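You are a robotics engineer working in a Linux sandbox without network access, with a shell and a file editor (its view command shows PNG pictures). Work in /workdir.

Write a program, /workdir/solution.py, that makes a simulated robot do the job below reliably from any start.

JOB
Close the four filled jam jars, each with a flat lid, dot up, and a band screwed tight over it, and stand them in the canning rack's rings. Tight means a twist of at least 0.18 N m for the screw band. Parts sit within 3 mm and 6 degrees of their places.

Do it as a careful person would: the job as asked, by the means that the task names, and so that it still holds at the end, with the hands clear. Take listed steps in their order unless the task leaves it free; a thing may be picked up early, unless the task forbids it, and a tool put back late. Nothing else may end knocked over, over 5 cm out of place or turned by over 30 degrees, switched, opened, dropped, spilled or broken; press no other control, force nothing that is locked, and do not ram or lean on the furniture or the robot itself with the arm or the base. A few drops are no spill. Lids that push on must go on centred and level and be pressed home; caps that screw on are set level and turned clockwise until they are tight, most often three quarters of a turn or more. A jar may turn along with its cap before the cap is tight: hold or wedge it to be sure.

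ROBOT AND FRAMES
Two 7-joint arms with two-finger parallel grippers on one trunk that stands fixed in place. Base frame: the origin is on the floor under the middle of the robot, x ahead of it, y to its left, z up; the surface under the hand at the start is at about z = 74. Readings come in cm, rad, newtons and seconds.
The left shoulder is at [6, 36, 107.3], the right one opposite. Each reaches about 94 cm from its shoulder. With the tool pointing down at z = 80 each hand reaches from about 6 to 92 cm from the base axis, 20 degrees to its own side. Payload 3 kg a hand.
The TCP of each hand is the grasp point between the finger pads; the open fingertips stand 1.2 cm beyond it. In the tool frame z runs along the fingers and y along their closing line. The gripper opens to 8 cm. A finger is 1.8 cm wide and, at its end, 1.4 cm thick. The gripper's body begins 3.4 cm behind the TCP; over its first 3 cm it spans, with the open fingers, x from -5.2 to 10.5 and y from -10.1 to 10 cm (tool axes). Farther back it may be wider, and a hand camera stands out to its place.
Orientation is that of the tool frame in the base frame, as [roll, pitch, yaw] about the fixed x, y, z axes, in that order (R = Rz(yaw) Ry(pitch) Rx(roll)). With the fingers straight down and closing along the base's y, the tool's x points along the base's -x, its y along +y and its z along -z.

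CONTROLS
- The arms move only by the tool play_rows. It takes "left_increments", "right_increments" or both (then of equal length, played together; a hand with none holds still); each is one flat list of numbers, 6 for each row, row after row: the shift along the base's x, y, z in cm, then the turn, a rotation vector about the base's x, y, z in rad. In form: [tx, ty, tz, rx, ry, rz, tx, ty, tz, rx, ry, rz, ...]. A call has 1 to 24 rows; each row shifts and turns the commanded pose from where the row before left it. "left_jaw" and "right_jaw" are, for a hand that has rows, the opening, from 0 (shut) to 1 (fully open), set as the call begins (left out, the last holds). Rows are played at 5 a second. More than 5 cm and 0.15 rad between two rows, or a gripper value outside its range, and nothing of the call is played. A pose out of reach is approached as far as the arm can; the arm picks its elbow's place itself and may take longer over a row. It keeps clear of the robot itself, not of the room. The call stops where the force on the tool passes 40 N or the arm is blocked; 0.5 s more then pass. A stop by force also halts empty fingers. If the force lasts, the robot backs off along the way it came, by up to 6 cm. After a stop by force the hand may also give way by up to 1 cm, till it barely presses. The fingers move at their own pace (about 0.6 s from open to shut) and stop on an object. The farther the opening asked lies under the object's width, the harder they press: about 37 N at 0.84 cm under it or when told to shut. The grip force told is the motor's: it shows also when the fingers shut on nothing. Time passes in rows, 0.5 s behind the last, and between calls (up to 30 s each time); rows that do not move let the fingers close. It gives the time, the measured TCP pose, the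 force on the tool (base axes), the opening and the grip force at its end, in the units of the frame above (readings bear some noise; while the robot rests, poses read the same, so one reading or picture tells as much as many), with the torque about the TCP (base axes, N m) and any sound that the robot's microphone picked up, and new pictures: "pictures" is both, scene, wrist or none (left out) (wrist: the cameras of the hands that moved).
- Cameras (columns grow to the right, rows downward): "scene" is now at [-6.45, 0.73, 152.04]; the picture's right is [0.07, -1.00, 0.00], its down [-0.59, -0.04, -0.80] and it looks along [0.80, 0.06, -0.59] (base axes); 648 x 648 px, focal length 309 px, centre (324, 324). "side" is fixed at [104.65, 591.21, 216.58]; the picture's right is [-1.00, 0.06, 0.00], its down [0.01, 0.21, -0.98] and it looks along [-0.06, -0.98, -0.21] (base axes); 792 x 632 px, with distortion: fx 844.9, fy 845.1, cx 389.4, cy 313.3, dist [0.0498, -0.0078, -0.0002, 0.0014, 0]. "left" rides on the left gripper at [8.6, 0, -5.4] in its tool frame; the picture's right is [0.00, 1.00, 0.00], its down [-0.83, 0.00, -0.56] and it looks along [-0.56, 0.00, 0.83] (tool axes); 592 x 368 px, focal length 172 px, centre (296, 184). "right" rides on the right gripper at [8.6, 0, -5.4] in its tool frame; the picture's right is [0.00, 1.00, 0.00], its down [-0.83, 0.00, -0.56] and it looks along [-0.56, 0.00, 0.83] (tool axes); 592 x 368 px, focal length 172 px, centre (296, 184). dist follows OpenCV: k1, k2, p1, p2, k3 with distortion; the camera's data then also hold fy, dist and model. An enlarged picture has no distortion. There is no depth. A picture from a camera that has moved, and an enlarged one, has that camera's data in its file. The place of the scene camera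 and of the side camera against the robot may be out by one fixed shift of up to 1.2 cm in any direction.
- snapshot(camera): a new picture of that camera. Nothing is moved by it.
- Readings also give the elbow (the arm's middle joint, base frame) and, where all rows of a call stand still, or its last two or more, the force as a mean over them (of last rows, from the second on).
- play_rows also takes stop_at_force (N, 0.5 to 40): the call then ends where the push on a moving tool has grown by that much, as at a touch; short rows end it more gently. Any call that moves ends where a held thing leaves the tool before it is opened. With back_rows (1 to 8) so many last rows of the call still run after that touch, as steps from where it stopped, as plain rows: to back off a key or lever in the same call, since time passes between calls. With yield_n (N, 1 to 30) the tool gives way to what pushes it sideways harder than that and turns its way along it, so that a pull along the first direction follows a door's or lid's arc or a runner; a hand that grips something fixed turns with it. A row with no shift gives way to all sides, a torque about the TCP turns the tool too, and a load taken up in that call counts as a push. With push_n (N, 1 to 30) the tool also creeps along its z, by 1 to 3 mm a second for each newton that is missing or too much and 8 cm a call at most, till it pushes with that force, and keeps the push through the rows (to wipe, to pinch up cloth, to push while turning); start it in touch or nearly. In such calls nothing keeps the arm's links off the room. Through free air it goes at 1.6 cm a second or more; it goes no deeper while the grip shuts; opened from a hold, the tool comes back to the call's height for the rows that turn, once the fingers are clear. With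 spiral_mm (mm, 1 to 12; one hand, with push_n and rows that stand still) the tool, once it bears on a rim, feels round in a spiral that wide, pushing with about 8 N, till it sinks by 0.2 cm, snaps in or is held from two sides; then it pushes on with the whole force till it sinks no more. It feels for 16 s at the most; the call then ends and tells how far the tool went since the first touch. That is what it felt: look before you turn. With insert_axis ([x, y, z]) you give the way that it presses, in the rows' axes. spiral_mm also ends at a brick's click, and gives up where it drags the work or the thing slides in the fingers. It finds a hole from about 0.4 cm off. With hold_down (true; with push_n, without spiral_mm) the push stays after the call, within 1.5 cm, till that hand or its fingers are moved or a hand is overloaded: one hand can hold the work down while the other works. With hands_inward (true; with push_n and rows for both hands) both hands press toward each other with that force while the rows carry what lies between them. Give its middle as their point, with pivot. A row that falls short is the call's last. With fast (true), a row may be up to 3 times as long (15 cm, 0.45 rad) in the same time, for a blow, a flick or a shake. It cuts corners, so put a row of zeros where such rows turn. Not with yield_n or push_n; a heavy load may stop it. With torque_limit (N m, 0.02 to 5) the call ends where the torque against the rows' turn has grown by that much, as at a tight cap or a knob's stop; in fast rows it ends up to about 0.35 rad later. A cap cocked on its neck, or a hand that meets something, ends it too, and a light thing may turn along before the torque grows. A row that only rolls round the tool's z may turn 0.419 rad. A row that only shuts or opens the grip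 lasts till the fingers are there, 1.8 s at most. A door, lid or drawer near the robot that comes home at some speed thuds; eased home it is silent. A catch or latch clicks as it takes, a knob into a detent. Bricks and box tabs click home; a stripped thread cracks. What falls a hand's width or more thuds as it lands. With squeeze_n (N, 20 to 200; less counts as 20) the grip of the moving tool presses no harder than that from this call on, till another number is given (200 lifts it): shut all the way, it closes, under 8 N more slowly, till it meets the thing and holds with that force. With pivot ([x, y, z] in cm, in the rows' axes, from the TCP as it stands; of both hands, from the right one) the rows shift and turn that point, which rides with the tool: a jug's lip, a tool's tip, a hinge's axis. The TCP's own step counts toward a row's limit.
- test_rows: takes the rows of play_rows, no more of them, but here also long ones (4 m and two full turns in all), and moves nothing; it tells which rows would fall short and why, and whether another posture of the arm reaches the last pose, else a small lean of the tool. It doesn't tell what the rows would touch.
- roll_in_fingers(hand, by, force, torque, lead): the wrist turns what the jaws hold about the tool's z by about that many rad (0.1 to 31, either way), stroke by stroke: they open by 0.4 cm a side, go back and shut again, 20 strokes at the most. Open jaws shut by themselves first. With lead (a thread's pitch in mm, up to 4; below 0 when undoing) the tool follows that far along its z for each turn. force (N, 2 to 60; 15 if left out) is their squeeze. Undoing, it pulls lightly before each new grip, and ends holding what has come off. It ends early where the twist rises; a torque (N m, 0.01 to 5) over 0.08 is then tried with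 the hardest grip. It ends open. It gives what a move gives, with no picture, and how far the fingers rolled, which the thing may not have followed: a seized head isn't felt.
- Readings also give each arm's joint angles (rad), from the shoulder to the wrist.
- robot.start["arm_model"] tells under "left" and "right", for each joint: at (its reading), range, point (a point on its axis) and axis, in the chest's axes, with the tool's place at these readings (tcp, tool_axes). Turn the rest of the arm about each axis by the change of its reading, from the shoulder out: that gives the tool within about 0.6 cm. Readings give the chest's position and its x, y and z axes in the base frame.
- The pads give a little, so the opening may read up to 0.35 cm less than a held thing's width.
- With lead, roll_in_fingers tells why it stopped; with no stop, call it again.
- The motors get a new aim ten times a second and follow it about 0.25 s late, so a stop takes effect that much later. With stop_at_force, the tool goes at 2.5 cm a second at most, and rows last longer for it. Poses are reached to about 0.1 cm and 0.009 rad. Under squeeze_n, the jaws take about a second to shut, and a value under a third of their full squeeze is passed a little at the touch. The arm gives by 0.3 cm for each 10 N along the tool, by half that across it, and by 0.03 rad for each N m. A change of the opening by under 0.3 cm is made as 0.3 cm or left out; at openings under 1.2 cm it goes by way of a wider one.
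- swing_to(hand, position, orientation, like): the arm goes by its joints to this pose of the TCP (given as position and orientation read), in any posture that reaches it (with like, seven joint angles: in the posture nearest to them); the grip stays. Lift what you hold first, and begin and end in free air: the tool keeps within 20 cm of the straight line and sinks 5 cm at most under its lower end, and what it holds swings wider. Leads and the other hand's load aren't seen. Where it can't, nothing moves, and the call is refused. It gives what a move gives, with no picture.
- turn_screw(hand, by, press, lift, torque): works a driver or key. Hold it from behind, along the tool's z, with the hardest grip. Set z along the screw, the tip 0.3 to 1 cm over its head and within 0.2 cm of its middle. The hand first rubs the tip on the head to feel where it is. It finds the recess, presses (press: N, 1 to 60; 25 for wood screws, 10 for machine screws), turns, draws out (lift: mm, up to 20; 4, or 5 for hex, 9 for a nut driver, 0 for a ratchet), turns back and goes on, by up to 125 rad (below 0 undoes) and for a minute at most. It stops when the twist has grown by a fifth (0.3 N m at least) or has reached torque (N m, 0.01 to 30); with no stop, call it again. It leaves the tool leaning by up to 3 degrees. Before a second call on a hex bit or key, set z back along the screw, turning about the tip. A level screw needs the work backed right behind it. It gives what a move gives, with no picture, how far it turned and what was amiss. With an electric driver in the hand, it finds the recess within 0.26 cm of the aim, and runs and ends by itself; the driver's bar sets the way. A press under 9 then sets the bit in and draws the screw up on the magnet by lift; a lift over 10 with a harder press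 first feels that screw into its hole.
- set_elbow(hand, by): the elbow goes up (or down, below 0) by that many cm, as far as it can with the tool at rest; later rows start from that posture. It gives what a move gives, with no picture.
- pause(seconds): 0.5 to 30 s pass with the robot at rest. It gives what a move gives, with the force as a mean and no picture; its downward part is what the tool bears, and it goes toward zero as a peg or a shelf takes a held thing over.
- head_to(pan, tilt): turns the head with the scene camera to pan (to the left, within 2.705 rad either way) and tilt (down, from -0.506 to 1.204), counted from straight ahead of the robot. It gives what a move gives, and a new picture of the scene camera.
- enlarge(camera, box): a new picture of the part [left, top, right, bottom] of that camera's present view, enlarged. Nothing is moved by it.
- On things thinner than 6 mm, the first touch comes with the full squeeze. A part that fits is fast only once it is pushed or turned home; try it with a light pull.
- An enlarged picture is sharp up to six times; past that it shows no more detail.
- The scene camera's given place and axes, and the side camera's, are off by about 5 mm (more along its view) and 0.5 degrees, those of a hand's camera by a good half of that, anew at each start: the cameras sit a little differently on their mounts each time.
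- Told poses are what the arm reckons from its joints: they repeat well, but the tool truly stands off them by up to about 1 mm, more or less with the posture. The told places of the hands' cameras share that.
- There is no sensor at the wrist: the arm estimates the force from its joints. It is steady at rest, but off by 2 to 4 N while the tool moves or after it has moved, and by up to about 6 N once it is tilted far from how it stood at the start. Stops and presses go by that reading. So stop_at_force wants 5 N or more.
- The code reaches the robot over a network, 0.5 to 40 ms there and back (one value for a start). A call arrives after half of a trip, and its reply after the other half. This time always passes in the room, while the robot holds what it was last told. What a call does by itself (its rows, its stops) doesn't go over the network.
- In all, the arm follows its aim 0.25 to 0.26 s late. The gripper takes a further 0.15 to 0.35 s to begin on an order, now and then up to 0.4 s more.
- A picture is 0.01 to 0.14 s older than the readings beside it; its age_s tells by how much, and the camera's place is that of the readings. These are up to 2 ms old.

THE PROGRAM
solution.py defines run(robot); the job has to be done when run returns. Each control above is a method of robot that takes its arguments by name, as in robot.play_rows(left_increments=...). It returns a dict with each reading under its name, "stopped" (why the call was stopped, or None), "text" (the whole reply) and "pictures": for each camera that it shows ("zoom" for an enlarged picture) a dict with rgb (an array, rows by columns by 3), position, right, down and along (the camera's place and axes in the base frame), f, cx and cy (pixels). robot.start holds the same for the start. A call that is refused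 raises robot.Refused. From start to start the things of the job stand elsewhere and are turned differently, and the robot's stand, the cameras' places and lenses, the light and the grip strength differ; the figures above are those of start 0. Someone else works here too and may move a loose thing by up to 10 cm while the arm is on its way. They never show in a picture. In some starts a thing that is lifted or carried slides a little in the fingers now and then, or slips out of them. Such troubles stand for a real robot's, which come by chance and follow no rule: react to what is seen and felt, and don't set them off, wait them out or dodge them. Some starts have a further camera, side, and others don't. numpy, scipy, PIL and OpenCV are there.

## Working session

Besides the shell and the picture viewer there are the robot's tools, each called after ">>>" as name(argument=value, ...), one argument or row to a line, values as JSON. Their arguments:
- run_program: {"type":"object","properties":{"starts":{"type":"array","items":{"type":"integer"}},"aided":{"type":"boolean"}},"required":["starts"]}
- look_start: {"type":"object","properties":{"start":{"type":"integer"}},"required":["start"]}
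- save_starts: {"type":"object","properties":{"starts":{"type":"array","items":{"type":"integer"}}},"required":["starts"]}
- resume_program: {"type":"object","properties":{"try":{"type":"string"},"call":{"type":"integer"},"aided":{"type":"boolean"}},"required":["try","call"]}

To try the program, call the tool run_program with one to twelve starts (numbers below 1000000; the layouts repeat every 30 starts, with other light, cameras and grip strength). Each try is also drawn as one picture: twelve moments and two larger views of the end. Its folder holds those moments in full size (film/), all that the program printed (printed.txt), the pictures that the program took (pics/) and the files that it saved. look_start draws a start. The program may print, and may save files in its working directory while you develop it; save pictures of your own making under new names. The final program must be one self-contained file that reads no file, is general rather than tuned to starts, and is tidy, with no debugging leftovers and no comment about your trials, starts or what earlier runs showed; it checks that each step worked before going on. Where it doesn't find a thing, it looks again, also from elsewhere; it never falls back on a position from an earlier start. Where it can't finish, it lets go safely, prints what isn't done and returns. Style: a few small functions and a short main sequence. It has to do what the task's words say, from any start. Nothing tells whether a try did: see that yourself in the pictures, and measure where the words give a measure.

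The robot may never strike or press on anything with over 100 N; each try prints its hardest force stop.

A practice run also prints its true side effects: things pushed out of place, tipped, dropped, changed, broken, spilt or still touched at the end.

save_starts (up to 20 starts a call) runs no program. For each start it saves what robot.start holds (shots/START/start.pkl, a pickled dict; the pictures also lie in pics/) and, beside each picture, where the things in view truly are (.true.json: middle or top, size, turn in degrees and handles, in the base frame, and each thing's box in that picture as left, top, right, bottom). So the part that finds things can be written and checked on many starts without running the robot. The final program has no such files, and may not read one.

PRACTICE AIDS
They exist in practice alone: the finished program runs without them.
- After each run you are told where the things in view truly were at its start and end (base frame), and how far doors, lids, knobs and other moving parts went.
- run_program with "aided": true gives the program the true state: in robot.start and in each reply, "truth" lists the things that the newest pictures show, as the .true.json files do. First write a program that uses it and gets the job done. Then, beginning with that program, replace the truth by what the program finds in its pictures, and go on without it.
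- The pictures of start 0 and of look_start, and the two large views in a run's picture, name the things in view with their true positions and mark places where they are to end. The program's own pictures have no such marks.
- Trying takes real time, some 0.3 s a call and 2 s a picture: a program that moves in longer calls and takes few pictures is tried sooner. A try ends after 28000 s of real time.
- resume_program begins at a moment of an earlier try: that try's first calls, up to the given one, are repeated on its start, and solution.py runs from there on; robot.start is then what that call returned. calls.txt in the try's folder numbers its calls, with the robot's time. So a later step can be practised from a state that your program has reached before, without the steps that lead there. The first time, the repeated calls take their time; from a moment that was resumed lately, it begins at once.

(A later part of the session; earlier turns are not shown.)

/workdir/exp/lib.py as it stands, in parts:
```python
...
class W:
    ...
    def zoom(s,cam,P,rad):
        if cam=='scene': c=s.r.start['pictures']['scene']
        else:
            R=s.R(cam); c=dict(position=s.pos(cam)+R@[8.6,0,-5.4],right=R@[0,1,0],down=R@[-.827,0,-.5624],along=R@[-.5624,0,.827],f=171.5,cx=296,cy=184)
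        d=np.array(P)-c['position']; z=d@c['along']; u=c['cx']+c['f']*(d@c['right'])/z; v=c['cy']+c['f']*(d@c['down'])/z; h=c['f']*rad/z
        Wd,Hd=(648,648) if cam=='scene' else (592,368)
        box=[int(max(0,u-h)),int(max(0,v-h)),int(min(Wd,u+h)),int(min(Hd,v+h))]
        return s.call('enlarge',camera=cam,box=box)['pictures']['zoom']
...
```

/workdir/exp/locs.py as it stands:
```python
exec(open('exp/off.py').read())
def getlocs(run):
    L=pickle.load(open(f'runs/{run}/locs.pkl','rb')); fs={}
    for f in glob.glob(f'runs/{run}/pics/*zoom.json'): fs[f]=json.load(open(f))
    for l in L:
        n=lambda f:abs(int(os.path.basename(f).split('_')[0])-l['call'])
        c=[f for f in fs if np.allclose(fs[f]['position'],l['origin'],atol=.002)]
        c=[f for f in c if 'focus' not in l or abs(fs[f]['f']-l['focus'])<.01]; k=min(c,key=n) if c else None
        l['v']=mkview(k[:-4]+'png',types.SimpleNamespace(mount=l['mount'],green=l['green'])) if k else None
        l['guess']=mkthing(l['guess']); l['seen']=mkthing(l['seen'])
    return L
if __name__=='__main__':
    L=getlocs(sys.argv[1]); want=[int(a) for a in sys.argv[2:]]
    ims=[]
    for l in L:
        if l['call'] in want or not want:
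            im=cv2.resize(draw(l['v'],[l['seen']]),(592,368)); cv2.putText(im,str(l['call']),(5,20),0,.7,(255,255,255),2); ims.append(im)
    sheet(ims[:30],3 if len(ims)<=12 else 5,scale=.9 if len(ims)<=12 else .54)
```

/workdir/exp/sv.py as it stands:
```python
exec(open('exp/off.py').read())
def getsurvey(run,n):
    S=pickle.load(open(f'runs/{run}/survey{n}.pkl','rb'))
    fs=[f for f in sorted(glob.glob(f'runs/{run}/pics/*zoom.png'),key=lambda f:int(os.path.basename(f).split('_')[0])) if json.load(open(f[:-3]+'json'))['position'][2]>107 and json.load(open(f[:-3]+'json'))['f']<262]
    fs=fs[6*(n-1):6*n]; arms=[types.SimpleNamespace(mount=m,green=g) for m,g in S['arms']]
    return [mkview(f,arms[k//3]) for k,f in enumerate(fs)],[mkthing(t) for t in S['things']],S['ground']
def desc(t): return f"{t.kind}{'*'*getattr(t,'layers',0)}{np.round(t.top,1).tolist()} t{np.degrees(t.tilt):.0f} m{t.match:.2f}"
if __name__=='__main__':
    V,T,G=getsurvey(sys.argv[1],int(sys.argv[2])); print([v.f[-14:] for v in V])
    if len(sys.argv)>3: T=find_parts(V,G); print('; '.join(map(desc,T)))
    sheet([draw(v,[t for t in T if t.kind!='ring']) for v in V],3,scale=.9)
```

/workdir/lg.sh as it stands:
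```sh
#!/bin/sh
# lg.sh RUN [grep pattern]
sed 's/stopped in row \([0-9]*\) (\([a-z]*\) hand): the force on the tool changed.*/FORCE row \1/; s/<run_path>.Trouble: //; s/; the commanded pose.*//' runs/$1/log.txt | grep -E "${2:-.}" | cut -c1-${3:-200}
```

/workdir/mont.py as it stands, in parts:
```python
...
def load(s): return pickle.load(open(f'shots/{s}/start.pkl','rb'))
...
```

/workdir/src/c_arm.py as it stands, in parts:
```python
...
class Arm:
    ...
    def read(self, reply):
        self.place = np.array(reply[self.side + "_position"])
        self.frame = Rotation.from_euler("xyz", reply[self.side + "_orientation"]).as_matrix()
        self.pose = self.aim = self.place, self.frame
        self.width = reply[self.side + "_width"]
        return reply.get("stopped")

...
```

```bash
cd /workdir && cat > solution.py <<'E'
import numpy as np
def show(tag,r):
    t=[x for x in r.get('truth',[]) if np.linalg.norm(np.array(x['centre'][:2])-[67,-10])<9 and x['name'][-3:] in('jar','and')]
    print(tag,r['right_position'],r['right_width'],r['right_contact_force'],[(x['centre'],x['tilt']) for x in t])
def run(robot):
    r=robot.play_rows(right_increments=[0]*6*3,right_jaw=(5.22+1.4)/8,pictures='wrist'); show('o',r)
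    r=robot.play_rows(right_increments=[0]*6*3,right_jaw=1,pictures='wrist'); show('O',r)
    robot.enlarge(camera='right',box=[196,130,396,330])
    for i in range(8):
        r=robot.play_rows(right_increments=[0,0,.4,0,0,0]+[0]*6,pictures='wrist'); show('u',r)
        if i in(3,5): robot.enlarge(camera='right',box=[196,130,396,330])
E
```

```text
(no output)
```

>>> resume_program(
  try="018_start25",
  call=482,
  aided=true,
)

```text
start 25: the program ran to its end; ended at 911 s after 13 calls; force stops 0; side effects: jam band0 is still touched; jam lid1 does not stay where it was left; jam band0 does not stay where it was left; jam jar3 does not stay where it was left; picture: runs/021_start25/film.png
truly, at the start (base frame, cm): canning rack middle [75.5, 3.9, 77.2], turned -88.0 degrees; filled jam jar middle [54.1, 2.0, 76.6], turned -81.0 degrees; flat jar lid middle [82.9, -12.3, 76.7], turned -88.0 degrees; filled jam jar middle [81.4, 29.6, 78.2], turned 118.0 degrees; flat jar lid middle [83.2, -20.3, 76.7], turned -88.0 degrees; filled jam jar middle [67.7, 19.4, 78.2], turned -20.0 degrees; flat jar lid middle [74.9, -12.6, 76.7], turned -88.0 degrees; filled jam jar middle [70.1, 28.4, 78.2], turned -142.0 degrees; flat jar lid middle [75.2, -20.6, 76.7], turned -88.0 degrees; screw band middle [81.8, -29.3, 75.5], turned -34.0 degrees; screw band middle [80.3, 19.7, 75.5], turned 20.0 degrees; screw band middle [60.1, -19.4, 75.3], turned -49.0 degrees; screw band middle [60.8, -30.9, 75.3], turned -81.0 degrees; canning board middle [73.3, 3.8, 74.4], turned -88.0 degrees; lid stand middle [79.0, -16.5, 75.6], turned -88.0 degrees; canning leaflet middle [99.8, 3.0, 87.3], turned -88.0 degrees
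truly, at the end (base frame, cm): canning rack middle [75.6, 3.9, 77.2], turned -88.0 degrees; filled jam jar middle [54.1, 2.0, 76.6], turned -81.0 degrees; flat jar lid middle [80.0, 8.4, 82.3], turned -145.0 degrees; filled jam jar middle [80.2, -0.3, 78.9], turned 127.0 degrees; flat jar lid middle [68.6, -8.5, 83.2], turned -102.0 degrees; filled jam jar middle [80.0, 8.4, 78.9], turned -35.0 degrees; flat jar lid middle [80.3, -0.3, 82.3], turned -99.0 degrees; filled jam jar middle [68.6, -8.5, 79.8], turned -125.0 degrees; flat jar lid middle [75.3, -20.6, 76.7], turned -88.0 degrees; screw band middle [68.6, -8.5, 82.9], turned -60.0 degrees; screw band middle [80.0, 8.4, 82.0], turned 117.0 degrees; screw band middle [80.2, -0.3, 82.0], turned -39.0 degrees; screw band middle [60.9, -30.9, 75.3], turned -81.0 degrees; lid stand middle [79.1, -16.4, 75.6], turned -88.0 degrees; canning board middle [73.4, 3.9, 74.4], turned -88.0 degrees; canning leaflet middle [99.8, 3.0, 87.3], turned -88.0 degrees
o [68.07, -9.35, 81.23] 6.63 [-1.6, 0.0, -1.5] [([68.6, -9.0, 78.3], 2), ([68.6, -9.0, 81.3], 2)]
O [68.07, -9.36, 81.23] 7.98 [-2.1, 0.5, -1.2] [([69.1, -8.6, 78.2], 1), ([69.1, -8.5, 81.3], 1)]
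u [67.96, -9.34, 81.17] 8.01 [0.3, -0.8, 17.8] [([69.0, -8.6, 78.2], 1), ([69.0, -8.5, 81.3], 1)]
u [67.88, -9.39, 81.21] 8.01 [3.1, -0.4, 11.4] [([69.0, -8.6, 78.2], 0), ([69.0, -8.6, 81.3], 0)]
u [67.78, -9.4, 81.27] 8.01 [2.1, 0.8, 4.6] [([68.9, -8.6, 78.2], 0), ([68.9, -8.6, 81.3], 0)]
u [67.53, -9.38, 81.29] 8.01 [-1.4, 2.0, 1.3] [([68.6, -8.6, 78.2], 0), ([68.6, -8.6, 81.3], 0)]
u [67.51, -9.38, 81.6] 8.01 [-1.9, 0.2, -2.0] [([68.6, -8.6, 78.5], 0), ([68.6, -8.6, 81.6], 0)]
u [67.51, -9.37, 82.02] 8.01 [-0.9, 2.0, -3.4] [([68.6, -8.6, 79.0], 0), ([68.6, -8.6, 82.1], 0)]
u [67.5, -9.37, 82.42] 8.01 [-1.8, 0.7, -2.3] [([68.6, -8.6, 79.3], 0), ([68.6, -8.6, 82.4], 0)]
u [67.48, -9.27, 82.87] 8.01 [-1.5, 0.3, -3.2] [([68.6, -8.5, 79.8], 0), ([68.6, -8.5, 82.9], 0)]
```

```bash
cd /workdir && ls runs/021_start25/pics | grep -v json; python3 - <<'E'
import cv2,glob,numpy as np
fs=sorted(glob.glob('runs/021_start25/pics/*zoom.png'))
cv2.imwrite('v/a.png',np.hstack([cv2.imread(f) for f in fs[:3]]))
E
```

```text
532_right.png
533_right.png
534_zoom.png
535_right.png
536_right.png
537_right.png
538_right.png
539_zoom.png
540_right.png
541_right.png
542_zoom.png
543_right.png
544_right.png
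```

View /workdir/v/a.png

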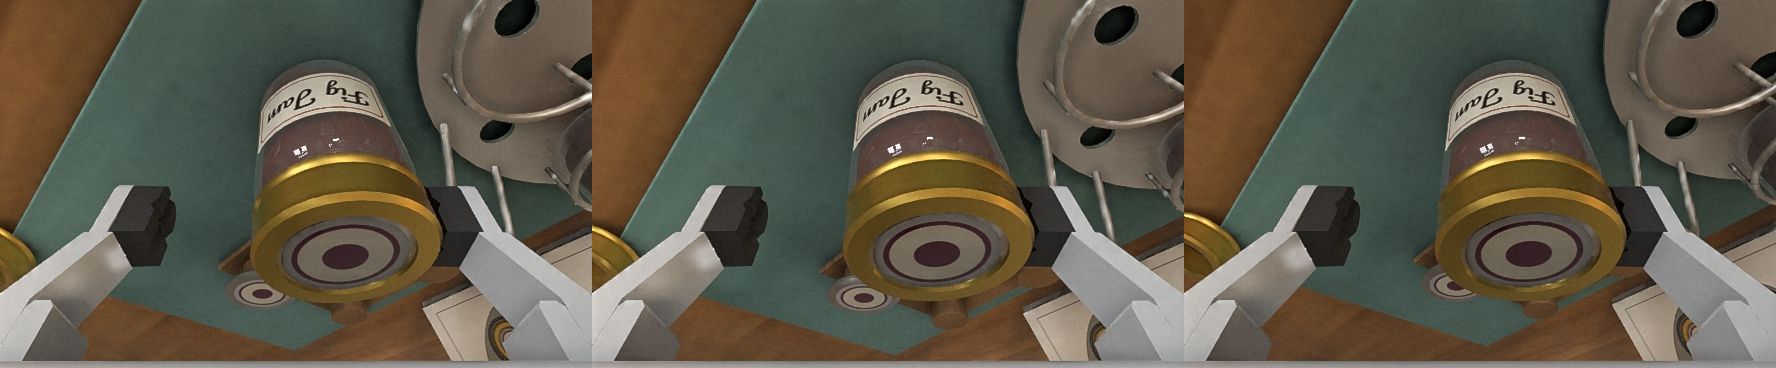

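```bash
cd /workdir && cat > solution.py <<'E'
import numpy as np
Z=[0]*6
def show(tag,r):
    t=[x for x in r.get('truth',[]) if np.linalg.norm(np.array(x['centre'][:2])-[67,-10])<9 and x['name'][-3:] in('and',)]
    print(tag,r['right_position'],r['right_width'],r['right_contact_force'],[(x['centre'],x['tilt']) for x in t],r['stopped'] or '')
def run(robot):
    def P(tag,rows,**k): show(tag,robot.play_rows(right_increments=rows,pictures='wrist',**k))
    P('open',Z*3,right_jaw=1)
    P('shut20',Z*6,right_jaw=0,squeeze_n=20); P('open',Z*4,right_jaw=1)
    P('shut200',Z*6,right_jaw=0,squeeze_n=200); P('open',Z*4,right_jaw=1)
    P('shut20',Z*6,right_jaw=0,squeeze_n=20); P('up',[-.1,0,.3,0,0,0]*5+Z); P('open',Z*4,right_jaw=1)
    P('shut20',Z*6,right_jaw=0,squeeze_n=20); P('push',Z*10,push_n=28); P('open',Z*4,right_jaw=1)
    P('pushopen',Z*10,push_n=28); P('rest',Z*3)
    P('shut20',Z*6,right_jaw=0,squeeze_n=20); P('open',Z*4,right_jaw=1)
E
```

```text
(no output)
```

>>> resume_program(
  try="018_start25",
  call=482,
  aided=true,
)

```text
start 25: the program ran to its end; ended at 936 s after 15 calls; force stops 0; side effects: jam band0 is still touched; picture: runs/022_start25/film.png
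truly, at the start (base frame, cm): canning rack middle [75.5, 3.9, 77.2], turned -88.0 degrees; filled jam jar middle [54.1, 2.0, 76.6], turned -81.0 degrees; flat jar lid middle [82.9, -12.3, 76.7], turned -88.0 degrees; filled jam jar middle [81.4, 29.6, 78.2], turned 118.0 degrees; flat jar lid middle [83.2, -20.3, 76.7], turned -88.0 degrees; filled jam jar middle [67.7, 19.4, 78.2], turned -20.0 degrees; flat jar lid middle [74.9, -12.6, 76.7], turned -88.0 degrees; filled jam jar middle [70.1, 28.4, 78.2], turned -142.0 degrees; flat jar lid middle [75.2, -20.6, 76.7], turned -88.0 degrees; screw band middle [81.8, -29.3, 75.5], turned -34.0 degrees; screw band middle [80.3, 19.7, 75.5], turned 20.0 degrees; screw band middle [60.1, -19.4, 75.3], turned -49.0 degrees; screw band middle [60.8, -30.9, 75.3], turned -81.0 degrees; canning board middle [73.3, 3.8, 74.4], turned -88.0 degrees; lid stand middle [79.0, -16.5, 75.6], turned -88.0 degrees; canning leaflet middle [99.8, 3.0, 87.3], turned -88.0 degrees
truly, at the end (base frame, cm): canning rack middle [75.6, 3.9, 77.2], turned -88.0 degrees; filled jam jar middle [54.1, 2.0, 76.6], turned -81.0 degrees; flat jar lid middle [80.0, 8.4, 82.3], turned -145.0 degrees; filled jam jar middle [80.2, -0.3, 78.9], turned 127.0 degrees; flat jar lid middle [67.7, -9.3, 81.6], turned -103.0 degrees; filled jam jar middle [80.0, 8.4, 78.9], turned -35.0 degrees; flat jar lid middle [80.3, -0.3, 82.3], turned -99.0 degrees; filled jam jar middle [67.6, -9.3, 78.2], turned -126.0 degrees; screw band middle [67.6, -9.3, 81.3], turned -61.0 degrees; screw band middle [80.0, 8.4, 82.0], turned 117.0 degrees; screw band middle [80.2, -0.3, 82.0], turned -39.0 degrees; screw band middle [60.9, -30.9, 75.3], turned -81.0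 degrees; lid stand middle [79.2, -16.4, 75.6], turned -88.0 degrees; canning board middle [73.4, 3.9, 74.4], turned -88.0 degrees; canning leaflet middle [99.8, 3.0, 87.3], turned -88.0 degrees
open [68.07, -9.35, 81.23] 7.98 [-2.3, 0.4, -1.1] [([69.1, -8.5, 81.3], 1)] 
shut20 [68.14, -9.34, 81.33] 5.25 [-1.0, 1.1, 1.8] [([68.2, -9.4, 81.3], 1)] 
open [68.08, -9.4, 81.22] 7.98 [-1.3, -0.3, -0.7] [([69.2, -8.6, 81.3], 2)] 
shut200 [68.11, -9.33, 81.34] 5.25 [0.0, 1.7, 2.2] [([68.2, -9.4, 81.4], 4)] 
open [68.12, -9.33, 81.24] 7.95 [0.0, 0.5, 0.1] [([68.5, -9.1, 81.3], 0)] 
shut20 [68.11, -9.34, 81.37] 5.25 [-0.3, 1.6, 3.5] [([68.2, -9.4, 81.3], 1)] 
up [67.12, -9.3, 81.35] 5.25 [2.7, -0.7, 3.1] [([67.2, -9.4, 81.3], 1)] 
open [67.01, -9.31, 81.25] 8.01 [-0.1, 0.5, -0.2] [([67.5, -9.2, 81.3], 0)] 
shut20 [67.05, -9.32, 81.29] 5.28 [-0.9, 2.2, 2.6] [([67.2, -9.5, 81.4], 3)] 
push [67.25, -9.13, 80.96] 5.25 [-5.2, 1.8, 28.0] [([67.4, -9.3, 81.3], 0)] 
open [67.23, -9.22, 81.0] 7.95 [-2.0, 0.1, 0.4] [([67.4, -9.4, 81.3], 0)] 
pushopen [67.3, -9.13, 78.58] 7.95 [-11.7, -3.6, 27.5] [([67.4, -9.4, 81.3], 0)] 
rest [67.33, -9.12, 78.58] 7.95 [-10.8, -3.2, 26.9] [([67.4, -9.3, 81.3], 0)] 
shut20 [67.39, -9.12, 78.58] 5.31 [-10.2, -2.8, 27.7] [([67.5, -9.3, 81.3], 0)] 
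open [67.49, -9.08, 78.59] 8.01 [-1.2, 0.4, 0.4] [([67.6, -9.3, 81.3], 0)]
```

```bash
cd /workdir && for r in 27 16 3; do echo == $r; ./lg.sh 018_start$r 'PICK band|held|seen (jar\*\[|band)|felt|spiral \[|since the|TROUBLE' 150 | grep -B6 'TROUBLE a band did not come' | grep -v PICK| sed 's/play_rows {.*} the/ /; s/ t[0-9]*\] /] /'; done
```

```text
== 27
[191]   held left w 5.22 lean 0 at [67.54 19.22 76.63] miss [-0.05  0.05  0.02]
[194]    seen jar*[66.17, 9.98, 81.5] t0.0 m0.79 d [ 0.17 -0.02 -0.1 ]  | err [0.07, 0.18, -0.1] t0
[195]    seen band[66.01, 9.84, 89.84] t2.1 m0.56 d [ 0.   -0.15 -0.16]  | err [-0.02, 0.04, 0.14] t180
[199]   felt True [66.11 10.1  83.69] sank 0.18 F [-0.4, -0.3, 1.2]
[200]      left tool went since the first touch: [-0.23, -0.08, -0.07]
[200]   spiral [65.89 10.03 83.6 ]
[200] TROUBLE a band did not come to rest at its height
--
[238]    seen band[67.78, 19.03, 76.14] t3.0 m0.62 d [-0.07  0.04  0.02]  | err [0.11, 0.01, -0.06] t180
[241]    seen band[67.61, 19.21, 76.52] t2.1 m0.62 d [-0.17  0.18  0.37]  | err [-0.08, 0.23, 0.32] t180
[247]   held left w 5.29 lean 0 at [67.7  19.2  76.62] miss [ 0.09 -0.01 -0.03]
[250]    seen jar*[66.21, 9.85, 81.5] t0.0 m0.78 d [-0.07  0.05 -0.1 ]  | err [0.01, 0.05, -0.1] t0
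[251]    seen band[66.61, 8.74, 88.61] t18.3 m0.58 d [ 0.38 -1.06 -1.33]  | err [0.41, -1.05, -1.05] t180
[256]   felt False [66.27 10.5  83.67] sank 1.54 F [-2.0, 1.6, 6.8]
[256] TROUBLE a band did not come to rest at its height
--
[470]   held left w 5.29 lean 0 at [67.79 19.08 76.49] miss [ 0.09  0.03 -0.1 ]
[473]    seen jar*[66.37, 10.03, 81.55] t0.0 m0.80 d [-0.11  0.18 -0.05]  | err [0.07, 0.13, -0.05] t0
[474]    seen band[66.5, 9.85, 89.96] t1.6 m0.57 d [ 0.08  0.05 -0.06]  | err [-0.01, 0.07, 0.16] t180
[478]   felt True [66.5   9.97 83.51] sank 0.05 F [-2.4, -0.8, 1.7]
[479]      left tool went since the first touch: [-0.1, 0.1, -0.26]
[479]   spiral [66.39 10.03 83.23]
[479] TROUBLE a band did not come to rest at its height
--
[786]   held left w 5.29 lean 0 at [67.79 19.2  76.62] miss [-0.05  0.09  0.03]
[789]    seen jar*[66.24, 9.74, 81.52] t0.0 m0.79 d [-0.17  0.13 -0.08]  | err [-0.06, 0.14, -0.08] t0
[790]    seen band[66.39, 9.52, 89.91] t1.4 m0.57 d [-0.05 -0.09 -0.06]  | err [-0.01, 0.13, 0.21] t180
[794]   felt True [66.28  9.95 83.63] sank 0.13 F [-0.4, -0.2, 2.5]
[795]      left tool went since the first touch: [-0.14, -0.03, -0.39]
[795]   spiral [66.17  9.88 83.23]
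[795] TROUBLE a band did not come to rest at its height
--
[831]    seen band[67.9, 19.18, 76.38] t1.8 m0.63 d [-0.14  0.19  0.19]  | err [0.09, 0.16, 0.18] t180
[834]    seen band[67.89, 19.11, 76.32] t1.4 m0.62 d [-0.01 -0.07 -0.06]  | err [0.09, 0.1, 0.12] t180
[839]   held left w 5.26 lean 0 at [67.87 19.08 76.43] miss [-0.02 -0.03 -0.02]
[842]    seen jar*[66.21, 9.59, 81.38] t0.0 m0.73 d [-0.07 -0.06 -0.22]  | err [-0.09, -0.01, -0.22] t0
[843]    seen band[66.63, 8.59, 88.79] t18.0 m0.57 d [ 0.34 -1.11 -1.24]  | err [0.5, -1.22, -1.08] t180
[848]   felt False [66.06 10.22 83.65] sank 1.53 F [-3.1, 0.9, 6.8]
[848] TROUBLE a band did not come to rest at its height
== 16
[451]   held right w 5.28 lean 0 at [ 84.85 -29.69  76.25] miss [-0.02 -0.07  0.01]
[454]    seen jar*[71.09, -5.73, 81.46] t0.0 m0.66 d [ 0.11  0.06 -0.14]  | err [0.09, 0.07, -0.14] t0
[455]    seen band[71.05, -5.78, 89.93] t3.6 m0.85 d [ 0.02 -0.01 -0.  ]  | err [0.03, 0.06, -0.07] t4
[459]   felt True [71.14 -5.79 83.19] sank 0.5 F [0.7, 3.7, 1.3]
[460]      right tool went since the first touch: [0.21, 0.14, -0.09]
[460]   spiral [71.34 -5.65 83.08]
[460] TROUBLE a band did not come to rest at its height
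--
[506]   held right w 5.28 lean 9 at [ 63.82 -26.47  76.23] miss [ 0.05 -0.    0.08]
[509]    seen jar*[71.38, -5.73, 81.69] t0.0 m0.65 d [-0.   -0.02  0.09]  | err [0.28, 0.07, 0.09] t0
[510]    seen band[71.97, -4.13, 90.01] t2.3 m0.92 d [-0.02 -0.03  0.07]  | err [-0.03, 0.0, 0.01] t2
[514]   felt True [71.51 -5.48 83.2 ] sank 0.53 F [-0.3, 2.9, 0.9]
[515]      right tool went since the first touch: [0.19, -0.21, -0.21]
[515]   spiral [71.73 -5.68 82.98]
[515] TROUBLE a band did not come to rest at its height
== 3
[583]   held right w 5.3 lean 0 at [ 65.23 -29.89  76.32] miss [-0.07  0.07 -0.03]
[586]    seen jar*[66.01, -10.49, 81.54] t0.0 m0.71 d [ 0.02 -0.06 -0.06]  | err [0.11, 0.11, -0.06] t0
[587]    seen band[65.89, -10.31, 89.99] t0.7 m0.80 d [-0.12  0.13  0.03]  | err [-0.0, 0.09, -0.01] t0
[592]   felt True [ 66.1  -10.63  83.12] sank 0.47 F [-0.5, 0.1, -0.5]
[593]      right tool went since the first touch: [0.13, 0.13, -0.06]
[593]   spiral [ 66.26 -10.48  83.03]
[593] TROUBLE a band did not come to rest at its height
--
[636]   held right w 5.3 lean 0 at [ 65.18 -29.8   76.31] miss [-0.    0.15 -0.04]
[639]    seen jar*[66.18, -10.53, 81.54] t0.0 m0.68 d [ 0.01  0.01 -0.06]  | err [0.18, 0.07, -0.06] t0
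[640]    seen band[66.16, -10.47, 89.99] t0.6 m0.81 d [-0.1   0.06 -0.01]  | err [0.07, 0.13, -0.01] t0
[645]   felt True [ 66.34 -10.54  83.11] sank 0.56 F [0.4, 0.8, -1.3]
[646]      right tool went since the first touch: [-0.05, 0.14, -0.05]
[646]   spiral [ 66.31 -10.36  83.06]
[646] TROUBLE a band did not come to rest at its height
```

```bash
cd /workdir && cat > exp/t17.py <<'E'
import pickle,glob,sys,re,numpy as np
np.set_printoptions(precision=2,suppress=True,linewidth=200)
for run in sys.argv[1:]:
    L=pickle.load(open(f'runs/{run}/locs.pkl','rb')); log=open(f'runs/{run}/log.txt').read().split('\n')
    for a,b in zip(L,L[1:]):
        if a['seen']['kind']=='jar' and a['seen']['layers']==1 and b['seen']['kind']=='band' and b['call']==a['call']+1:
            T=lambda l,n:min([x for x in l['truth'] if n in x['name']],key=lambda x:np.linalg.norm(l['seen']['top']-x['centre']))
            j,lid,bd=T(a,'jam jar'),T(a,'jar lid'),T(b,'band')
            if bd['tilt']>90: continue
            ls=[x for x in log if x and b['call']<int(x[1:].split()[0])<=b['call']+7]
            res='FAIL' if any('did not come' in x for x in ls) else 'spiral' if any('spiral' in x for x in ls) else 'ok'
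            ej=(a['seen']['top']-j['centre'])[:2]; eb=(b['seen']['top']-.7*b['seen']['frame'][:,2]-bd['centre'])[:2]
            sp=[re.search(r'touch: (.*)',x).group(1) for x in ls if 'touch:' in x]
            print(run[9:],a['call'],res.ljust(6),'lid-jar',(np.array(lid['centre'])-j['centre']),'t',lid['tilt'],'ej',ej,'eb',eb,'rel',round(np.linalg.norm(ej-eb),2),'dz',round(a['seen']['top'][2]-81.6,2),*sp)
E
python3 exp/t17.py $(cd runs; ls -d 018*) | sort -k3,3 -s
```

```text
16 454 FAIL   lid-jar [0.1 0.  3.4] t 0 ej [0.09 0.07] eb [0.03 0.06] rel 0.07 dz -0.14 [0.21, 0.14, -0.09]
16 509 FAIL   lid-jar [0.3 0.1 3.5] t 4 ej [0.28 0.07] eb [-0.03  0.  ] rel 0.32 dz 0.09 [0.19, -0.21, -0.21]
3 586 FAIL   lid-jar [0.1 0.  3.4] t 0 ej [0.11 0.11] eb [-0.    0.09] rel 0.11 dz -0.06 [0.13, 0.13, -0.06]
3 639 FAIL   lid-jar [0.1 0.  3.4] t 0 ej [0.18 0.07] eb [0.07 0.13] rel 0.13 dz -0.06 [-0.05, 0.14, -0.05]
10 170 ok     lid-jar [0.  0.  3.4] t 0 ej [-0.01 -0.06] eb [-0.01 -0.09] rel 0.03 dz 0.08
10 938 ok     lid-jar [0.  0.  3.4] t 0 ej [-0.03 -0.04] eb [-0.06  0.03] rel 0.07 dz 0.01
16 123 ok     lid-jar [0.  0.  3.4] t 0 ej [ 0.05 -0.01] eb [-0.03  0.03] rel 0.1 dz 0.08
16 293 ok     lid-jar [0.  0.  3.4] t 0 ej [ 0.   -0.01] eb [ 0.04 -0.01] rel 0.04 dz -0.09
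17 119 ok     lid-jar [-0.1  0.   3.4] t 0 ej [ 0.01 -0.04] eb [0.04 0.03] rel 0.08 dz -0.12
17 278 ok     lid-jar [0.  0.  3.4] t 0 ej [ 0.05 -0.01] eb [0.01 0.04] rel 0.07 dz 0.01
17 434 ok     lid-jar [0.  0.1 3.4] t 0 ej [-0.03 -0.02] eb [0.04 0.04] rel 0.09 dz 0.11
17 609 ok     lid-jar [0.  0.  3.4] t 0 ej [ 0.06 -0.01] eb [0.09 0.05] rel 0.07 dz 0.1
18 123 ok     lid-jar [-0.1  0.   3.4] t 0 ej [-0.07 -0.09] eb [ 0.   -0.12] rel 0.08 dz -0.04
18 292 ok     lid-jar [0.  0.  3.4] t 0 ej [-0.08 -0.07] eb [-0.   -0.11] rel 0.09 dz 0.02
18 457 ok     lid-jar [0.  0.1 3.4] t 0 ej [-0.09  0.07] eb [-0.08  0.04] rel 0.02 dz 0.06
18 612 ok     lid-jar [ 0.  -0.1  3.4] t 0 ej [-0.08 -0.03] eb [-0.08  0.07] rel 0.1 dz -0.11
19 122 ok     lid-jar [0.  0.  3.4] t 0 ej [-0.1   0.12] eb [-0.11  0.08] rel 0.03 dz -0.1
19 250 ok     lid-jar [0.1 0.  3.4] t 0 ej [0.13 0.02] eb [0.07 0.01] rel 0.05 dz 0.0
19 512 ok     lid-jar [0.  0.  3.4] t 0 ej [0.04 0.07] eb [0.08 0.06] rel 0.04 dz -0.05
20 159 ok     lid-jar [0.  0.  3.4] t 0 ej [-0.11 -0.18] eb [-0.17 -0.1 ] rel 0.1 dz -0.05
20 358 ok     lid-jar [0.  0.  3.4] t 0 ej [-0.08 -0.11] eb [-0.2  -0.13] rel 0.11 dz -0.01
20 520 ok     lid-jar [0.  0.  3.4] t 0 ej [-0.1  -0.09] eb [-0.07  0.03] rel 0.12 dz 0.01
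25 120 ok     lid-jar [0.  0.1 3.4] t 0 ej [0.04 0.03] eb [-0.15 -0.07] rel 0.21 dz -0.06
25 291 ok     lid-jar [0.1 0.  3.4] t 0 ej [ 0.05 -0.01] eb [-0.01  0.04] rel 0.08 dz -0.02
25 443 ok     lid-jar [-0.1  0.   3.4] t 0 ej [-0.06  0.07] eb [-0.02  0.09] rel 0.05 dz -0.05
27 120 ok     lid-jar [ 0.1 -0.1  3.4] t 0 ej [-0.01  0.05] eb [-0.08  0.1 ] rel 0.09 dz 0.05
27 305 ok     lid-jar [-0.1  0.   3.4] t 0 ej [0.08 0.04] eb [ 0.08 -0.1 ] rel 0.14 dz -0.15
27 557 ok     lid-jar [-0.1  0.1  3.4] t 0 ej [ 0.08 -0.08] eb [ 0.13 -0.08] rel 0.06 dz 0.05
27 948 ok     lid-jar [0.1 0.  3.4] t 0 ej [0.04 0.1 ] eb [-0.09  0.1 ] rel 0.13 dz 0.15
28 119 ok     lid-jar [0.  0.  3.4] t 0 ej [0.06 0.08] eb [-0.02  0.08] rel 0.08 dz -0.08
28 283 ok     lid-jar [0.1 0.  3.4] t 0 ej [0.09 0.12] eb [-0.01  0.15] rel 0.1 dz 0.01
28 458 ok     lid-jar [0.  0.  3.4] t 0 ej [0.08 0.11] eb [-0.   0.2] rel 0.12 dz 0.01
28 674 ok     lid-jar [0.1 0.  3.4] t 0 ej [0.14 0.12] eb [0.04 0.14] rel 0.11 dz -0.07
3 118 ok     lid-jar [0.  0.1 3.4] t 0 ej [0.06 0.11] eb [0.06 0.12] rel 0.02 dz 0.07
3 281 ok     lid-jar [0.1 0.  3.4] t 0 ej [0.13 0.12] eb [0.01 0.21] rel 0.14 dz 0.01
3 434 ok     lid-jar [0.  0.  3.4] t 0 ej [0.07 0.  ] eb [0.08 0.03] rel 0.02 dz -0.02
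3 730 ok     lid-jar [-0.1  0.   3.4] t 0 ej [0.01 0.1 ] eb [0.01 0.15] rel 0.05 dz -0.15
5 120 ok     lid-jar [0.  0.  3.4] t 0 ej [0.01 0.01] eb [-0.05  0.05] rel 0.07 dz -0.07
5 283 ok     lid-jar [0.1 0.  3.4] t 0 ej [ 0.03 -0.05] eb [ 0.01 -0.01] rel 0.04 dz -0.03
5 440 ok     lid-jar [0.  0.  3.4] t 0 ej [-0.06 -0.01] eb [-0.07 -0.01] rel 0.01 dz -0.06
5 594 ok     lid-jar [0.  0.  3.4] t 0 ej [ 0.03 -0.01] eb [-0.08  0.07] rel 0.14 dz 0.02
6 119 ok     lid-jar [0.  0.  3.4] t 0 ej [-0.07  0.08] eb [-0.05  0.12] rel 0.05 dz 0.01
6 285 ok     lid-jar [-0.1  0.   3.4] t 0 ej [-0.08  0.06] eb [-0.08  0.06] rel 0.01 dz -0.05
6 641 ok     lid-jar [0.1 0.  3.4] t 0 ej [0.04 0.09] eb [0.01 0.05] rel 0.04 dz 0.04
10 327 spiral lid-jar [0.1 0.1 3.4] t 0 ej [ 0.03 -0.05] eb [-0.01 -0.03] rel 0.05 dz 0.08 [0.14, 0.04, -0.3]
10 486 spiral lid-jar [0.1 0.  3.4] t 0 ej [ 0.01 -0.07] eb [-0.02 -0.01] rel 0.06 dz -0.08 [-0.11, 0.1, -0.29]
16 562 spiral lid-jar [0.2 0.  3.5] t 3 ej [0.27 0.06] eb [ 0.03 -0.06] rel 0.27 dz -0.06 [-0.62, -0.19, -0.71] / stopped in row 3 (right hand): it sank and bears again, or is held from two sides; the commanded pose is now the measured one
6 487 spiral lid-jar [ 0.2 -0.6  3.6] t 9 ej [ 0.14 -0.48] eb [-0.08  0.09] rel 0.61 dz -0.25 [-0.12, 0.35, -0.65] / stopped in row 3 (right hand): it sank and bears again, or is held from two sides; the commanded pose is now the measured one
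```

```bash
cd /workdir && for r in 6 16; do echo == $r; ./lg.sh 018_start$r . 160 | grep -B8 'TROUBLE a [a-z]* does not sit' | sed 's/play_rows {.*} the/ /; s/ t[0-9]*\] /] /'; done; echo == 10;  ./lg.sh 018_start10 . 170 | grep -B4 'TROUBLE' | sed 's/ t[0-9]*\] /] /'
```

```text
== 6
[169]    seen jar**[73.2, -3.23, 81.77] t0.6 m0.73 d [-0.05  0.05  0.17]  | err [-0.02, 0.04, 0.17] t0
[172]    seen jar**[73.21, -3.26, 81.7] t0.5 m0.68 d [ 0.01 -0.03 -0.07]  | err [-0.01, 0.02, 0.1] t0
[177]   held left w 5.35 lean 9 at [73.2  -3.3  79.62] miss [0.02 0.02 0.02]
[180]    seen ring[84.59, 16.4, 75.5] t0.0 m0.93 d [0.01 0.03 0.  ] 
[181]    seen jar**[82.77, 16.86, 89.52] t4.3 m0.36 d [-0.1   0.05 -0.27]  | err [0.12, 0.26, -0.07] t0
[187]    move left [84.57 16.23 81.65] within 0.15 misses [0.13 0.19 0.31] [0.13 0.23 0.27] [0.14 0.2  0.27]
[188]   felt True [84.32 15.73 80.51] sank 1.41 F [2.4, 0.9, 1.7]
[191]    seen jar**[84.11, 15.52, 82.44] t0.2 m0.67 d [-0.47 -0.88  0.14]  | err [0.01, 0.01, 0.14] t0
[191] TROUBLE a jar does not sit right
--
[426] PICK lid[86.91, -12.49, 77.25] t2.0 m0.36 right lean 26 to [70.64 -3.93 81.88] score 8.7
[429]    seen lid[87.02, -12.48, 76.92] t2.2 m0.97 d [ 0.11  0.01 -0.34]  | err [-0.08, 0.03, -0.06] t0
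[432]    seen lid[87.03, -12.49, 76.9] t1.3 m0.98 d [ 0.01 -0.01 -0.01]  | err [-0.08, 0.01, -0.08] t0
[437]   held right w 4.62 lean 26 at [ 86.65 -12.41  77.12] miss [-0.14  0.08  0.02]
[440]    seen jar[70.68, -3.7, 82.02] t0.0 m0.48 d [0.04 0.23 0.42]  | err [-0.02, 0.2, 0.42] t0
[441]    seen lid[70.42, 1.3, 89.52] t0.1 m0.99 d [0.01 0.07 0.07]  | err [-0.08, 0.1, 0.04] t0
[446]   felt True [70.7  -3.27 82.77] sank 1.38 F [2.0, 1.2, 0.6]
[449]    seen lid[70.8, -4.4, 82.0] t9.1 m0.98 d [ 0.12 -0.7   0.12]  | err [-0.09, 0.06, -0.08] t9
[449] TROUBLE a lid does not sit right
== 16
[339] PICK jar**[73.08, -5.91, 81.6] t0.0 m4.10 right lean 34 to [84.66  2.63 82.3 ] score 12.2
[341]    seen jar**[73.07, -5.81, 81.38] t5.9 m0.64 d [-0.01  0.1  -0.22]  | err [0.19, 0.42, -0.21] t0
[348]    seen jar**[73.09, -5.8, 81.46] t5.9 m0.61 d [0.02 0.02 0.08]  | err [0.26, 0.41, -0.12] t0
[353]   held left w 5.35 lean 34 at [73.36 -5.29 79.54] miss [ 0.05 -0.04 -0.04]
[357]    seen ring[84.62, 2.63, 75.5] t0.0 m0.93 d [-0.03 -0.01  0.  ] 
[358]    seen jar**[78.02, 1.48, 89.99] t5.8 m0.65 d [0.11 0.1  0.24]  | err [0.06, 0.0, 0.1] t6
[363]   felt True [83.97  2.49 80.24] sank 1.09 F [-0.4, -0.4, -3.7]
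[366]    seen jar**[84.59, 2.59, 82.18] t9.8 m0.64 d [-0.04 -0.04 -0.12]  | err [-0.69, 0.03, -0.07] t0
[366] TROUBLE a jar does not sit right
== 10
[61]   held left w 5.34 lean 9 at [82.83 15.68 79.64] miss [0.03 0.08 0.09]
[64]    seen jar[68.64, 9.44, 89.11] t0.1 m0.69 d [-0.09 -0.05 -0.03]  | err [-0.06, -0.05, 0.11] t0
[68]    move left [68.03 11.3  82.62] within 0.15 misses [-0.03  0.04  0.12] [ 0.06 -0.07  0.12] [0.02 0.06 0.13]
[69]    play_rows {'stop_at_force': 15} FORCE row 1
[69] TROUBLE the left arm was stopped: FORCE row 1
--
[618]   held left w 5.25 lean 60 at [66.94 27.05 78.3 ] miss [-0.05 -0.01 -0.02]
[620]    play_rows {} left hand out of reach, approached as far as the arm can: row 20 (row 20: the arm is stretched; short by 0.6 cm and 0.105 rad)
[621]    play_rows {} left hand out of reach, approached as far as the arm can: row 1 (row 1: the arm is stretched; short by 0.4 cm and 0.052 rad)
[622]    play_rows {} left hand out of reach, approached as far as the arm can: row 1 (row 1: the arm is stretched; short by 0.7 cm and 0.105 rad)
[622] TROUBLE the left arm fell short
--
[663]   held left w 5.25 lean 60 at [66.96 27.06 78.42] miss [-0.04 -0.02  0.06]
[665]    play_rows {} left hand out of reach, approached as far as the arm can: row 20 (row 20: the arm is stretched; short by 0.6 cm and 0.105 rad)
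[666]    play_rows {} left hand out of reach, approached as far as the arm can: row 1 (row 1: the arm is stretched; short by 0.3 cm and 0.052 rad)
[667]    play_rows {} left hand out of reach, approached as far as the arm can: row 1 (row 1: the arm is stretched; short by 0.6 cm and 0.105 rad)
[667] TROUBLE the left arm fell short
--
[708]   held left w 5.25 lean 60 at [66.89 27.06 78.39] miss [-0.06  0.03  0.09]
[710]    play_rows {} left hand out of reach, approached as far as the arm can: row 20 (row 20: the arm is stretched; short by 0.7 cm and 0.105 rad)
[711]    play_rows {} left hand out of reach, approached as far as the arm can: row 1 (row 1: the arm is stretched; short by 0.8 cm and 0.105 rad)
[712]    play_rows {} left hand out of reach, approached as far as the arm can: row 1 (row 1: the arm is stretched; short by 0.8 cm and 0.105 rad)
[712] TROUBLE the left arm fell short
--
[748]    seen jar[65.51, 28.38, 77.53] t90.2 m0.74 d [-0.09  0.03  0.04]  | err [-0.12, 0.04, 0.14] t90
[753]   held left w 5.25 lean 60 at [67.05 27.01 78.3 ] miss [ 0.06  0.04 -0.01]
[756]    seen jar[54.76, -21.68, 89.98] t7.0 m0.58 d [-0.16 -0.09  0.04]  | err [0.05, 0.07, 0.2] t0
[760]   felt True [ 63.31 -16.89  79.99] sank 0.73 F [-0.9, 0.2, 2.0]
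[760] TROUBLE a jar did not come to rest at its height
--
[802]   held left w 5.25 lean 60 at [67.17 26.83 78.2 ] miss [ 0.06 -0.03 -0.06]
[804]    play_rows {} left hand out of reach, approached as far as the arm can: row 20 (row 20: the arm is stretched; short by 0.5 cm and 0.105 rad)
[805]    play_rows {} left hand out of reach, approached as far as the arm can: row 1 (row 1: the arm is stretched; short by 0.4 cm and 0.052 rad)
[806]    play_rows {} left hand out of reach, approached as far as the arm can: row 1 (row 1: the arm is stretched; short by 0.3 cm and 0.052 rad)
[806] TROUBLE the left arm fell short
```

```bash
cd /workdir && for r in 19 20 25 27; do echo == $r; ./lg.sh 018_start$r . 150 | grep -B3 -E 'TROUBLE (a jar is not|the fingers missed a jar|there is no room to grip a jar)' | grep -v -E 'SURVEY|LETGO|^--|TROUBLE a band' | sed 's/ t[0-9]*\] /] /; s/ d \[[^]]*\]//; s/ to \[.*//; s/TROUBLE/!!/' | head -24; done
```

```text
== 19
[347] PICK jar[58.56, -14.78, 77.83] t82.2 m0.30 right lean 46
[349]    seen jar[58.23, -15.29, 78.8] t79.6 m0.19  | err [-0.29, 0.11, 0.79] t90
[349] !! a jar is not where it was
[376] PICK jar[58.6, -14.8, 77.91] t81.4 m0.31 right lean 60
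[378]    seen jar[57.26, -15.52, 79.73] t76.5 m0.27  | err [-1.23, -0.32, 1.53] t90
[382]    seen jar[57.5, -15.36, 79.51] t78.0 m0.23  | err [-0.96, -0.19, 1.41] t90
[382] !! a jar is not where it was
[407] PICK jar[58.54, -14.89, 77.73] t83.0 m0.29 left lean 60
[409]    seen jar[58.03, -15.03, 78.53] t78.5 m0.30  | err [-0.4, 0.08, 0.45] t90
[413]    seen jar[57.9, -15.02, 78.61] t78.7 m0.34  | err [-0.52, 0.06, 0.54] t90
[421] !! the fingers missed a jar
[610] PICK jar[58.65, -14.31, 77.88] t80.1 m0.31 right lean 60
[612]    seen jar[57.38, -15.12, 79.8] t72.1 m0.24  | err [-1.14, -0.33, 1.36] t90
[612] !! a jar is not where it was
[638] PICK jar[58.63, -14.17, 77.89] t81.2 m0.32 right lean 46
[640]    seen jar[58.23, -14.87, 78.87] t79.6 m0.21  | err [-0.23, 0.11, 0.86] t90
[640] !! a jar is not where it was
[672]    seen jar[57.82, -14.32, 78.48] t80.4 m0.30  | err [-0.51, 0.2, 0.52] t90
[677]   held left w 5.13 lean 46 at [ 59.67 -13.89  79.08] miss [-0.04  0.01  0.02]
[680]    seen jar[61.37, -16.04, 89.32] t23.0 m0.09  | err [-0.34, -2.38, 0.99] t5
[680] !! a jar is not where it was
[711] PICK jar[58.62, -13.85, 78.01] t80.2 m0.30 left lean 46
[713]    seen jar[57.14, -13.65, 79.28] t75.0 m0.26  | err [-1.2, 0.2, 1.0] t90
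[717]    seen jar[57.27, -13.76, 79.12] t75.6 m0.21  | err [-1.08, 0.16, 0.87] t90
== 20
[51] PICK jar[82.93, 35.73, 81.57] t1.2 m0.67 left lean 0
[53]    seen jar[82.97, 35.71, 81.62] t0.1 m0.67  | err [-0.04, -0.19, 0.02] t0
[56]    seen jar[82.91, 35.73, 81.66] t0.3 m0.69  | err [-0.08, -0.16, 0.06] t0
[61] !! the fingers missed a jar
[603]   test_rows: left hand would fall short: row 2 (row 2: joint 6 at its end (1 is at the shoulder); short by 0.7 cm and 0.0 rad; another pos
[604]   test_rows: left hand would fall short: row 1, 2, 3, 4, 5, 6, 7, 8, 9 (row 1: joint 6 at its end (1 is at the shoulder); short by 0.3 cm 
[605]   test_rows: left hand would fall short: row 1, 2, 3, 4, 5, 6, 7, 8, 9 (row 1: joint 6 at its end (1 is at the shoulder); short by 0.4 cm 
[605] !! there is no room to grip a jar
[631] PICK jar[54.03, 41.54, 81.22] t21.3 m0.29 left lean 26
[633]    seen jar[54.09, 41.5, 80.2] t23.2 m0.31  | err [0.12, -0.06, 0.37] t91
[636]    seen jar[55.42, 42.03, 79.6] t21.6 m0.16  | err [0.49, -0.04, -0.26] t91
[636] !! a jar is not where it was
[662] PICK jar[55.38, 42.95, 82.48] t2.6 m0.25 left lean 9
[664]    seen jar[54.34, 44.35, 81.62] t20.3 m0.24  | err [-0.21, 0.4, 1.74] t91
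[664] !! a jar is not where it was
[693]   test_rows: left hand would fall short: row 7, 8 (row 7: joint 5 at its end (1 is at the shoulder); short by 7.5 cm and 0.035 rad; anothe
[694]   test_rows: left hand would fall short: row 7, 8 (row 7: joint 1 at its end (1 is at the shoulder); short by 8.5 cm and 0.471 rad; anothe
[695]   test_rows: left hand would fall short: row 5, 6, 7, 8 (row 5: joint 5 at its end (1 is at the shoulder); short by 0.4 cm and 0.244 rad; 
[695] !! there is no room to grip a jar
[725] PICK jar[50.82, 43.06, 75.48] t107.1 m0.27 left lean 132
[727]    seen jar[51.21, 42.87, 75.29] t104.8 m0.22  | err [0.49, -0.12, -0.54] t91
[727] !! a jar is not where it was
[757] PICK jar[50.75, 42.75, 75.81] t105.5 m0.29 left lean 109
[759]    seen jar[50.66, 42.21, 76.61] t91.3 m0.64  | err [0.03, -0.2, -0.02] t91
== 25
[515] PICK jar[69.06, -8.17, 81.99] t14.9 m0.23 right lean 0
[517]    seen jar[69.25, -7.81, 81.94] t6.3 m0.25  | err [-1.07, -0.94, -0.14] t48
[520]    seen jar[69.1, -8.02, 82.1] t5.8 m0.21  | err [-1.19, -1.18, 0.02] t48
[520] !! a jar is not where it was
[607] PICK jar[50.75, 1.68, 76.88] t87.4 m0.30 left lean -26
[610]    seen jar[50.55, 1.62, 76.66] t91.0 m0.34  | err [-0.19, 0.11, 0.12] t90
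[613]    seen jar[50.57, 1.61, 76.74] t89.5 m0.23  | err [-0.17, 0.12, 0.11] t90
[613] !! a jar is not where it was
[642] PICK jar[50.67, 1.75, 76.91] t86.3 m0.27 right lean -34
[645]    seen jar[50.63, 1.31, 76.75] t90.6 m0.25  | err [-0.12, -0.12, 0.19] t90
[653]    seen jar[50.85, 1.95, 75.96] t95.2 m0.22  | err [0.13, 0.05, -0.33] t90
[653] !! a jar is not where it was
[735] PICK jar[50.76, 1.58, 76.61] t91.0 m0.26 right lean 60
[737]    seen jar[50.8, 1.45, 76.68] t89.8 m0.68  | err [0.06, -0.04, 0.07] t90
[744]    seen jar[50.72, 1.42, 76.73] t90.4 m0.17  | err [-0.01, -0.07, 0.15] t90
[744] !! a jar is not where it was
== 27
```

```bash
cd /workdir && python3 exp/locs.py 018_start25 610 613 645 653 737 744 && cp v/a.png v/b.png && python3 exp/sv.py 018_start25 6; ./lg.sh 018_start20 '^\[(5[1-9]|6[0-9]|8[0-9]) ' 250;  ./lg.sh 018_start20 '^\[7[5-9][0-9] ' 250
```

```text
['s/639_zoom.png', 's/642_zoom.png', 's/644_zoom.png', 's/649_zoom.png', 's/652_zoom.png', 's/654_zoom.png']
[51 t96] PICK jar[82.93, 35.73, 81.57] t1.2 m0.67 left lean 0 to [65.5  -0.25 81.6 ] score 13.9
[53 t118]    seen jar[82.97, 35.71, 81.62] t0.1 m0.67 d [ 0.04 -0.02  0.04]  | err [-0.04, -0.19, 0.02] t0
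[56 t119]    seen jar[82.91, 35.73, 81.66] t0.3 m0.69 d [-0.05  0.02  0.04]  | err [-0.08, -0.16, 0.06] t0
[61 t128] TROUBLE the fingers missed a jar
[61 t128] LETGO left [82.95 35.73 79.59] 0.0 the fingers missed a jar
[86 t174] SURVEY rack [75.11 11.79 75.5 ] 0.66 jar[63.94, 29.2, 81.73] t1.5 m0.66; jar[69.07, 46.55, 81.53] t2.1 m0.64; jar[73.7, 33.44, 81.6] t1.0 m0.59; jar[55.98, 43.39, 74.82] t153.2 m0.26; lid[81.88, -4.64, 77.07] t0.9 m0.34; lid[81.88, -12.62, 
[89 t174] PICK jar[73.7, 33.44, 81.6] t1.0 m0.59 left lean 0 to [65.25 -0.25 81.6 ] score 13.9
[752 t1454] SURVEY rack [75.23 11.92 75.5 ] 0.49 jar**[79.69, 16.2, 82.35] t0.0 m2.00; jar**[79.66, 7.46, 82.44] t0.0 m2.00; jar[50.75, 42.75, 75.81] t105.5 m0.29; lid[74.03, -12.52, 77.09] t0.6 m0.33; band[61.99, -22.65, 76.91] t0.0 m0.46
[757 t1454] PICK jar[50.75, 42.75, 75.81] t105.5 m0.29 left lean 109 to [68.  44.4 77.5] score 26.1
[759 t1472]    seen jar[50.66, 42.21, 76.61] t91.3 m0.64 d [-0.08 -0.54  0.79]  | err [0.03, -0.2, -0.02] t91
[762 t1474]    seen jar[50.67, 42.21, 76.59] t91.4 m0.24 d [ 0.    0.01 -0.02]  | err [0.03, -0.2, -0.03] t91
[762 t1474] TROUBLE a jar is not where it was
[762 t1474] LETGO left [55.37 42.85 84.85] 7.99 a jar is not where it was
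[787 t1518] SURVEY rack [75.22 11.9  75.5 ] 0.49 jar**[79.65, 7.47, 82.45] t0.0 m2.00; jar**[79.68, 16.19, 82.36] t0.0 m2.00; jar[50.81, 42.86, 76.17] t104.0 m0.24; lid[74.01, -12.53, 77.1] t1.0 m0.34; band[61.81, -22.83, 76.53] t0.0 m0.46
[787 t1518] END real 3657 cpu 238
```

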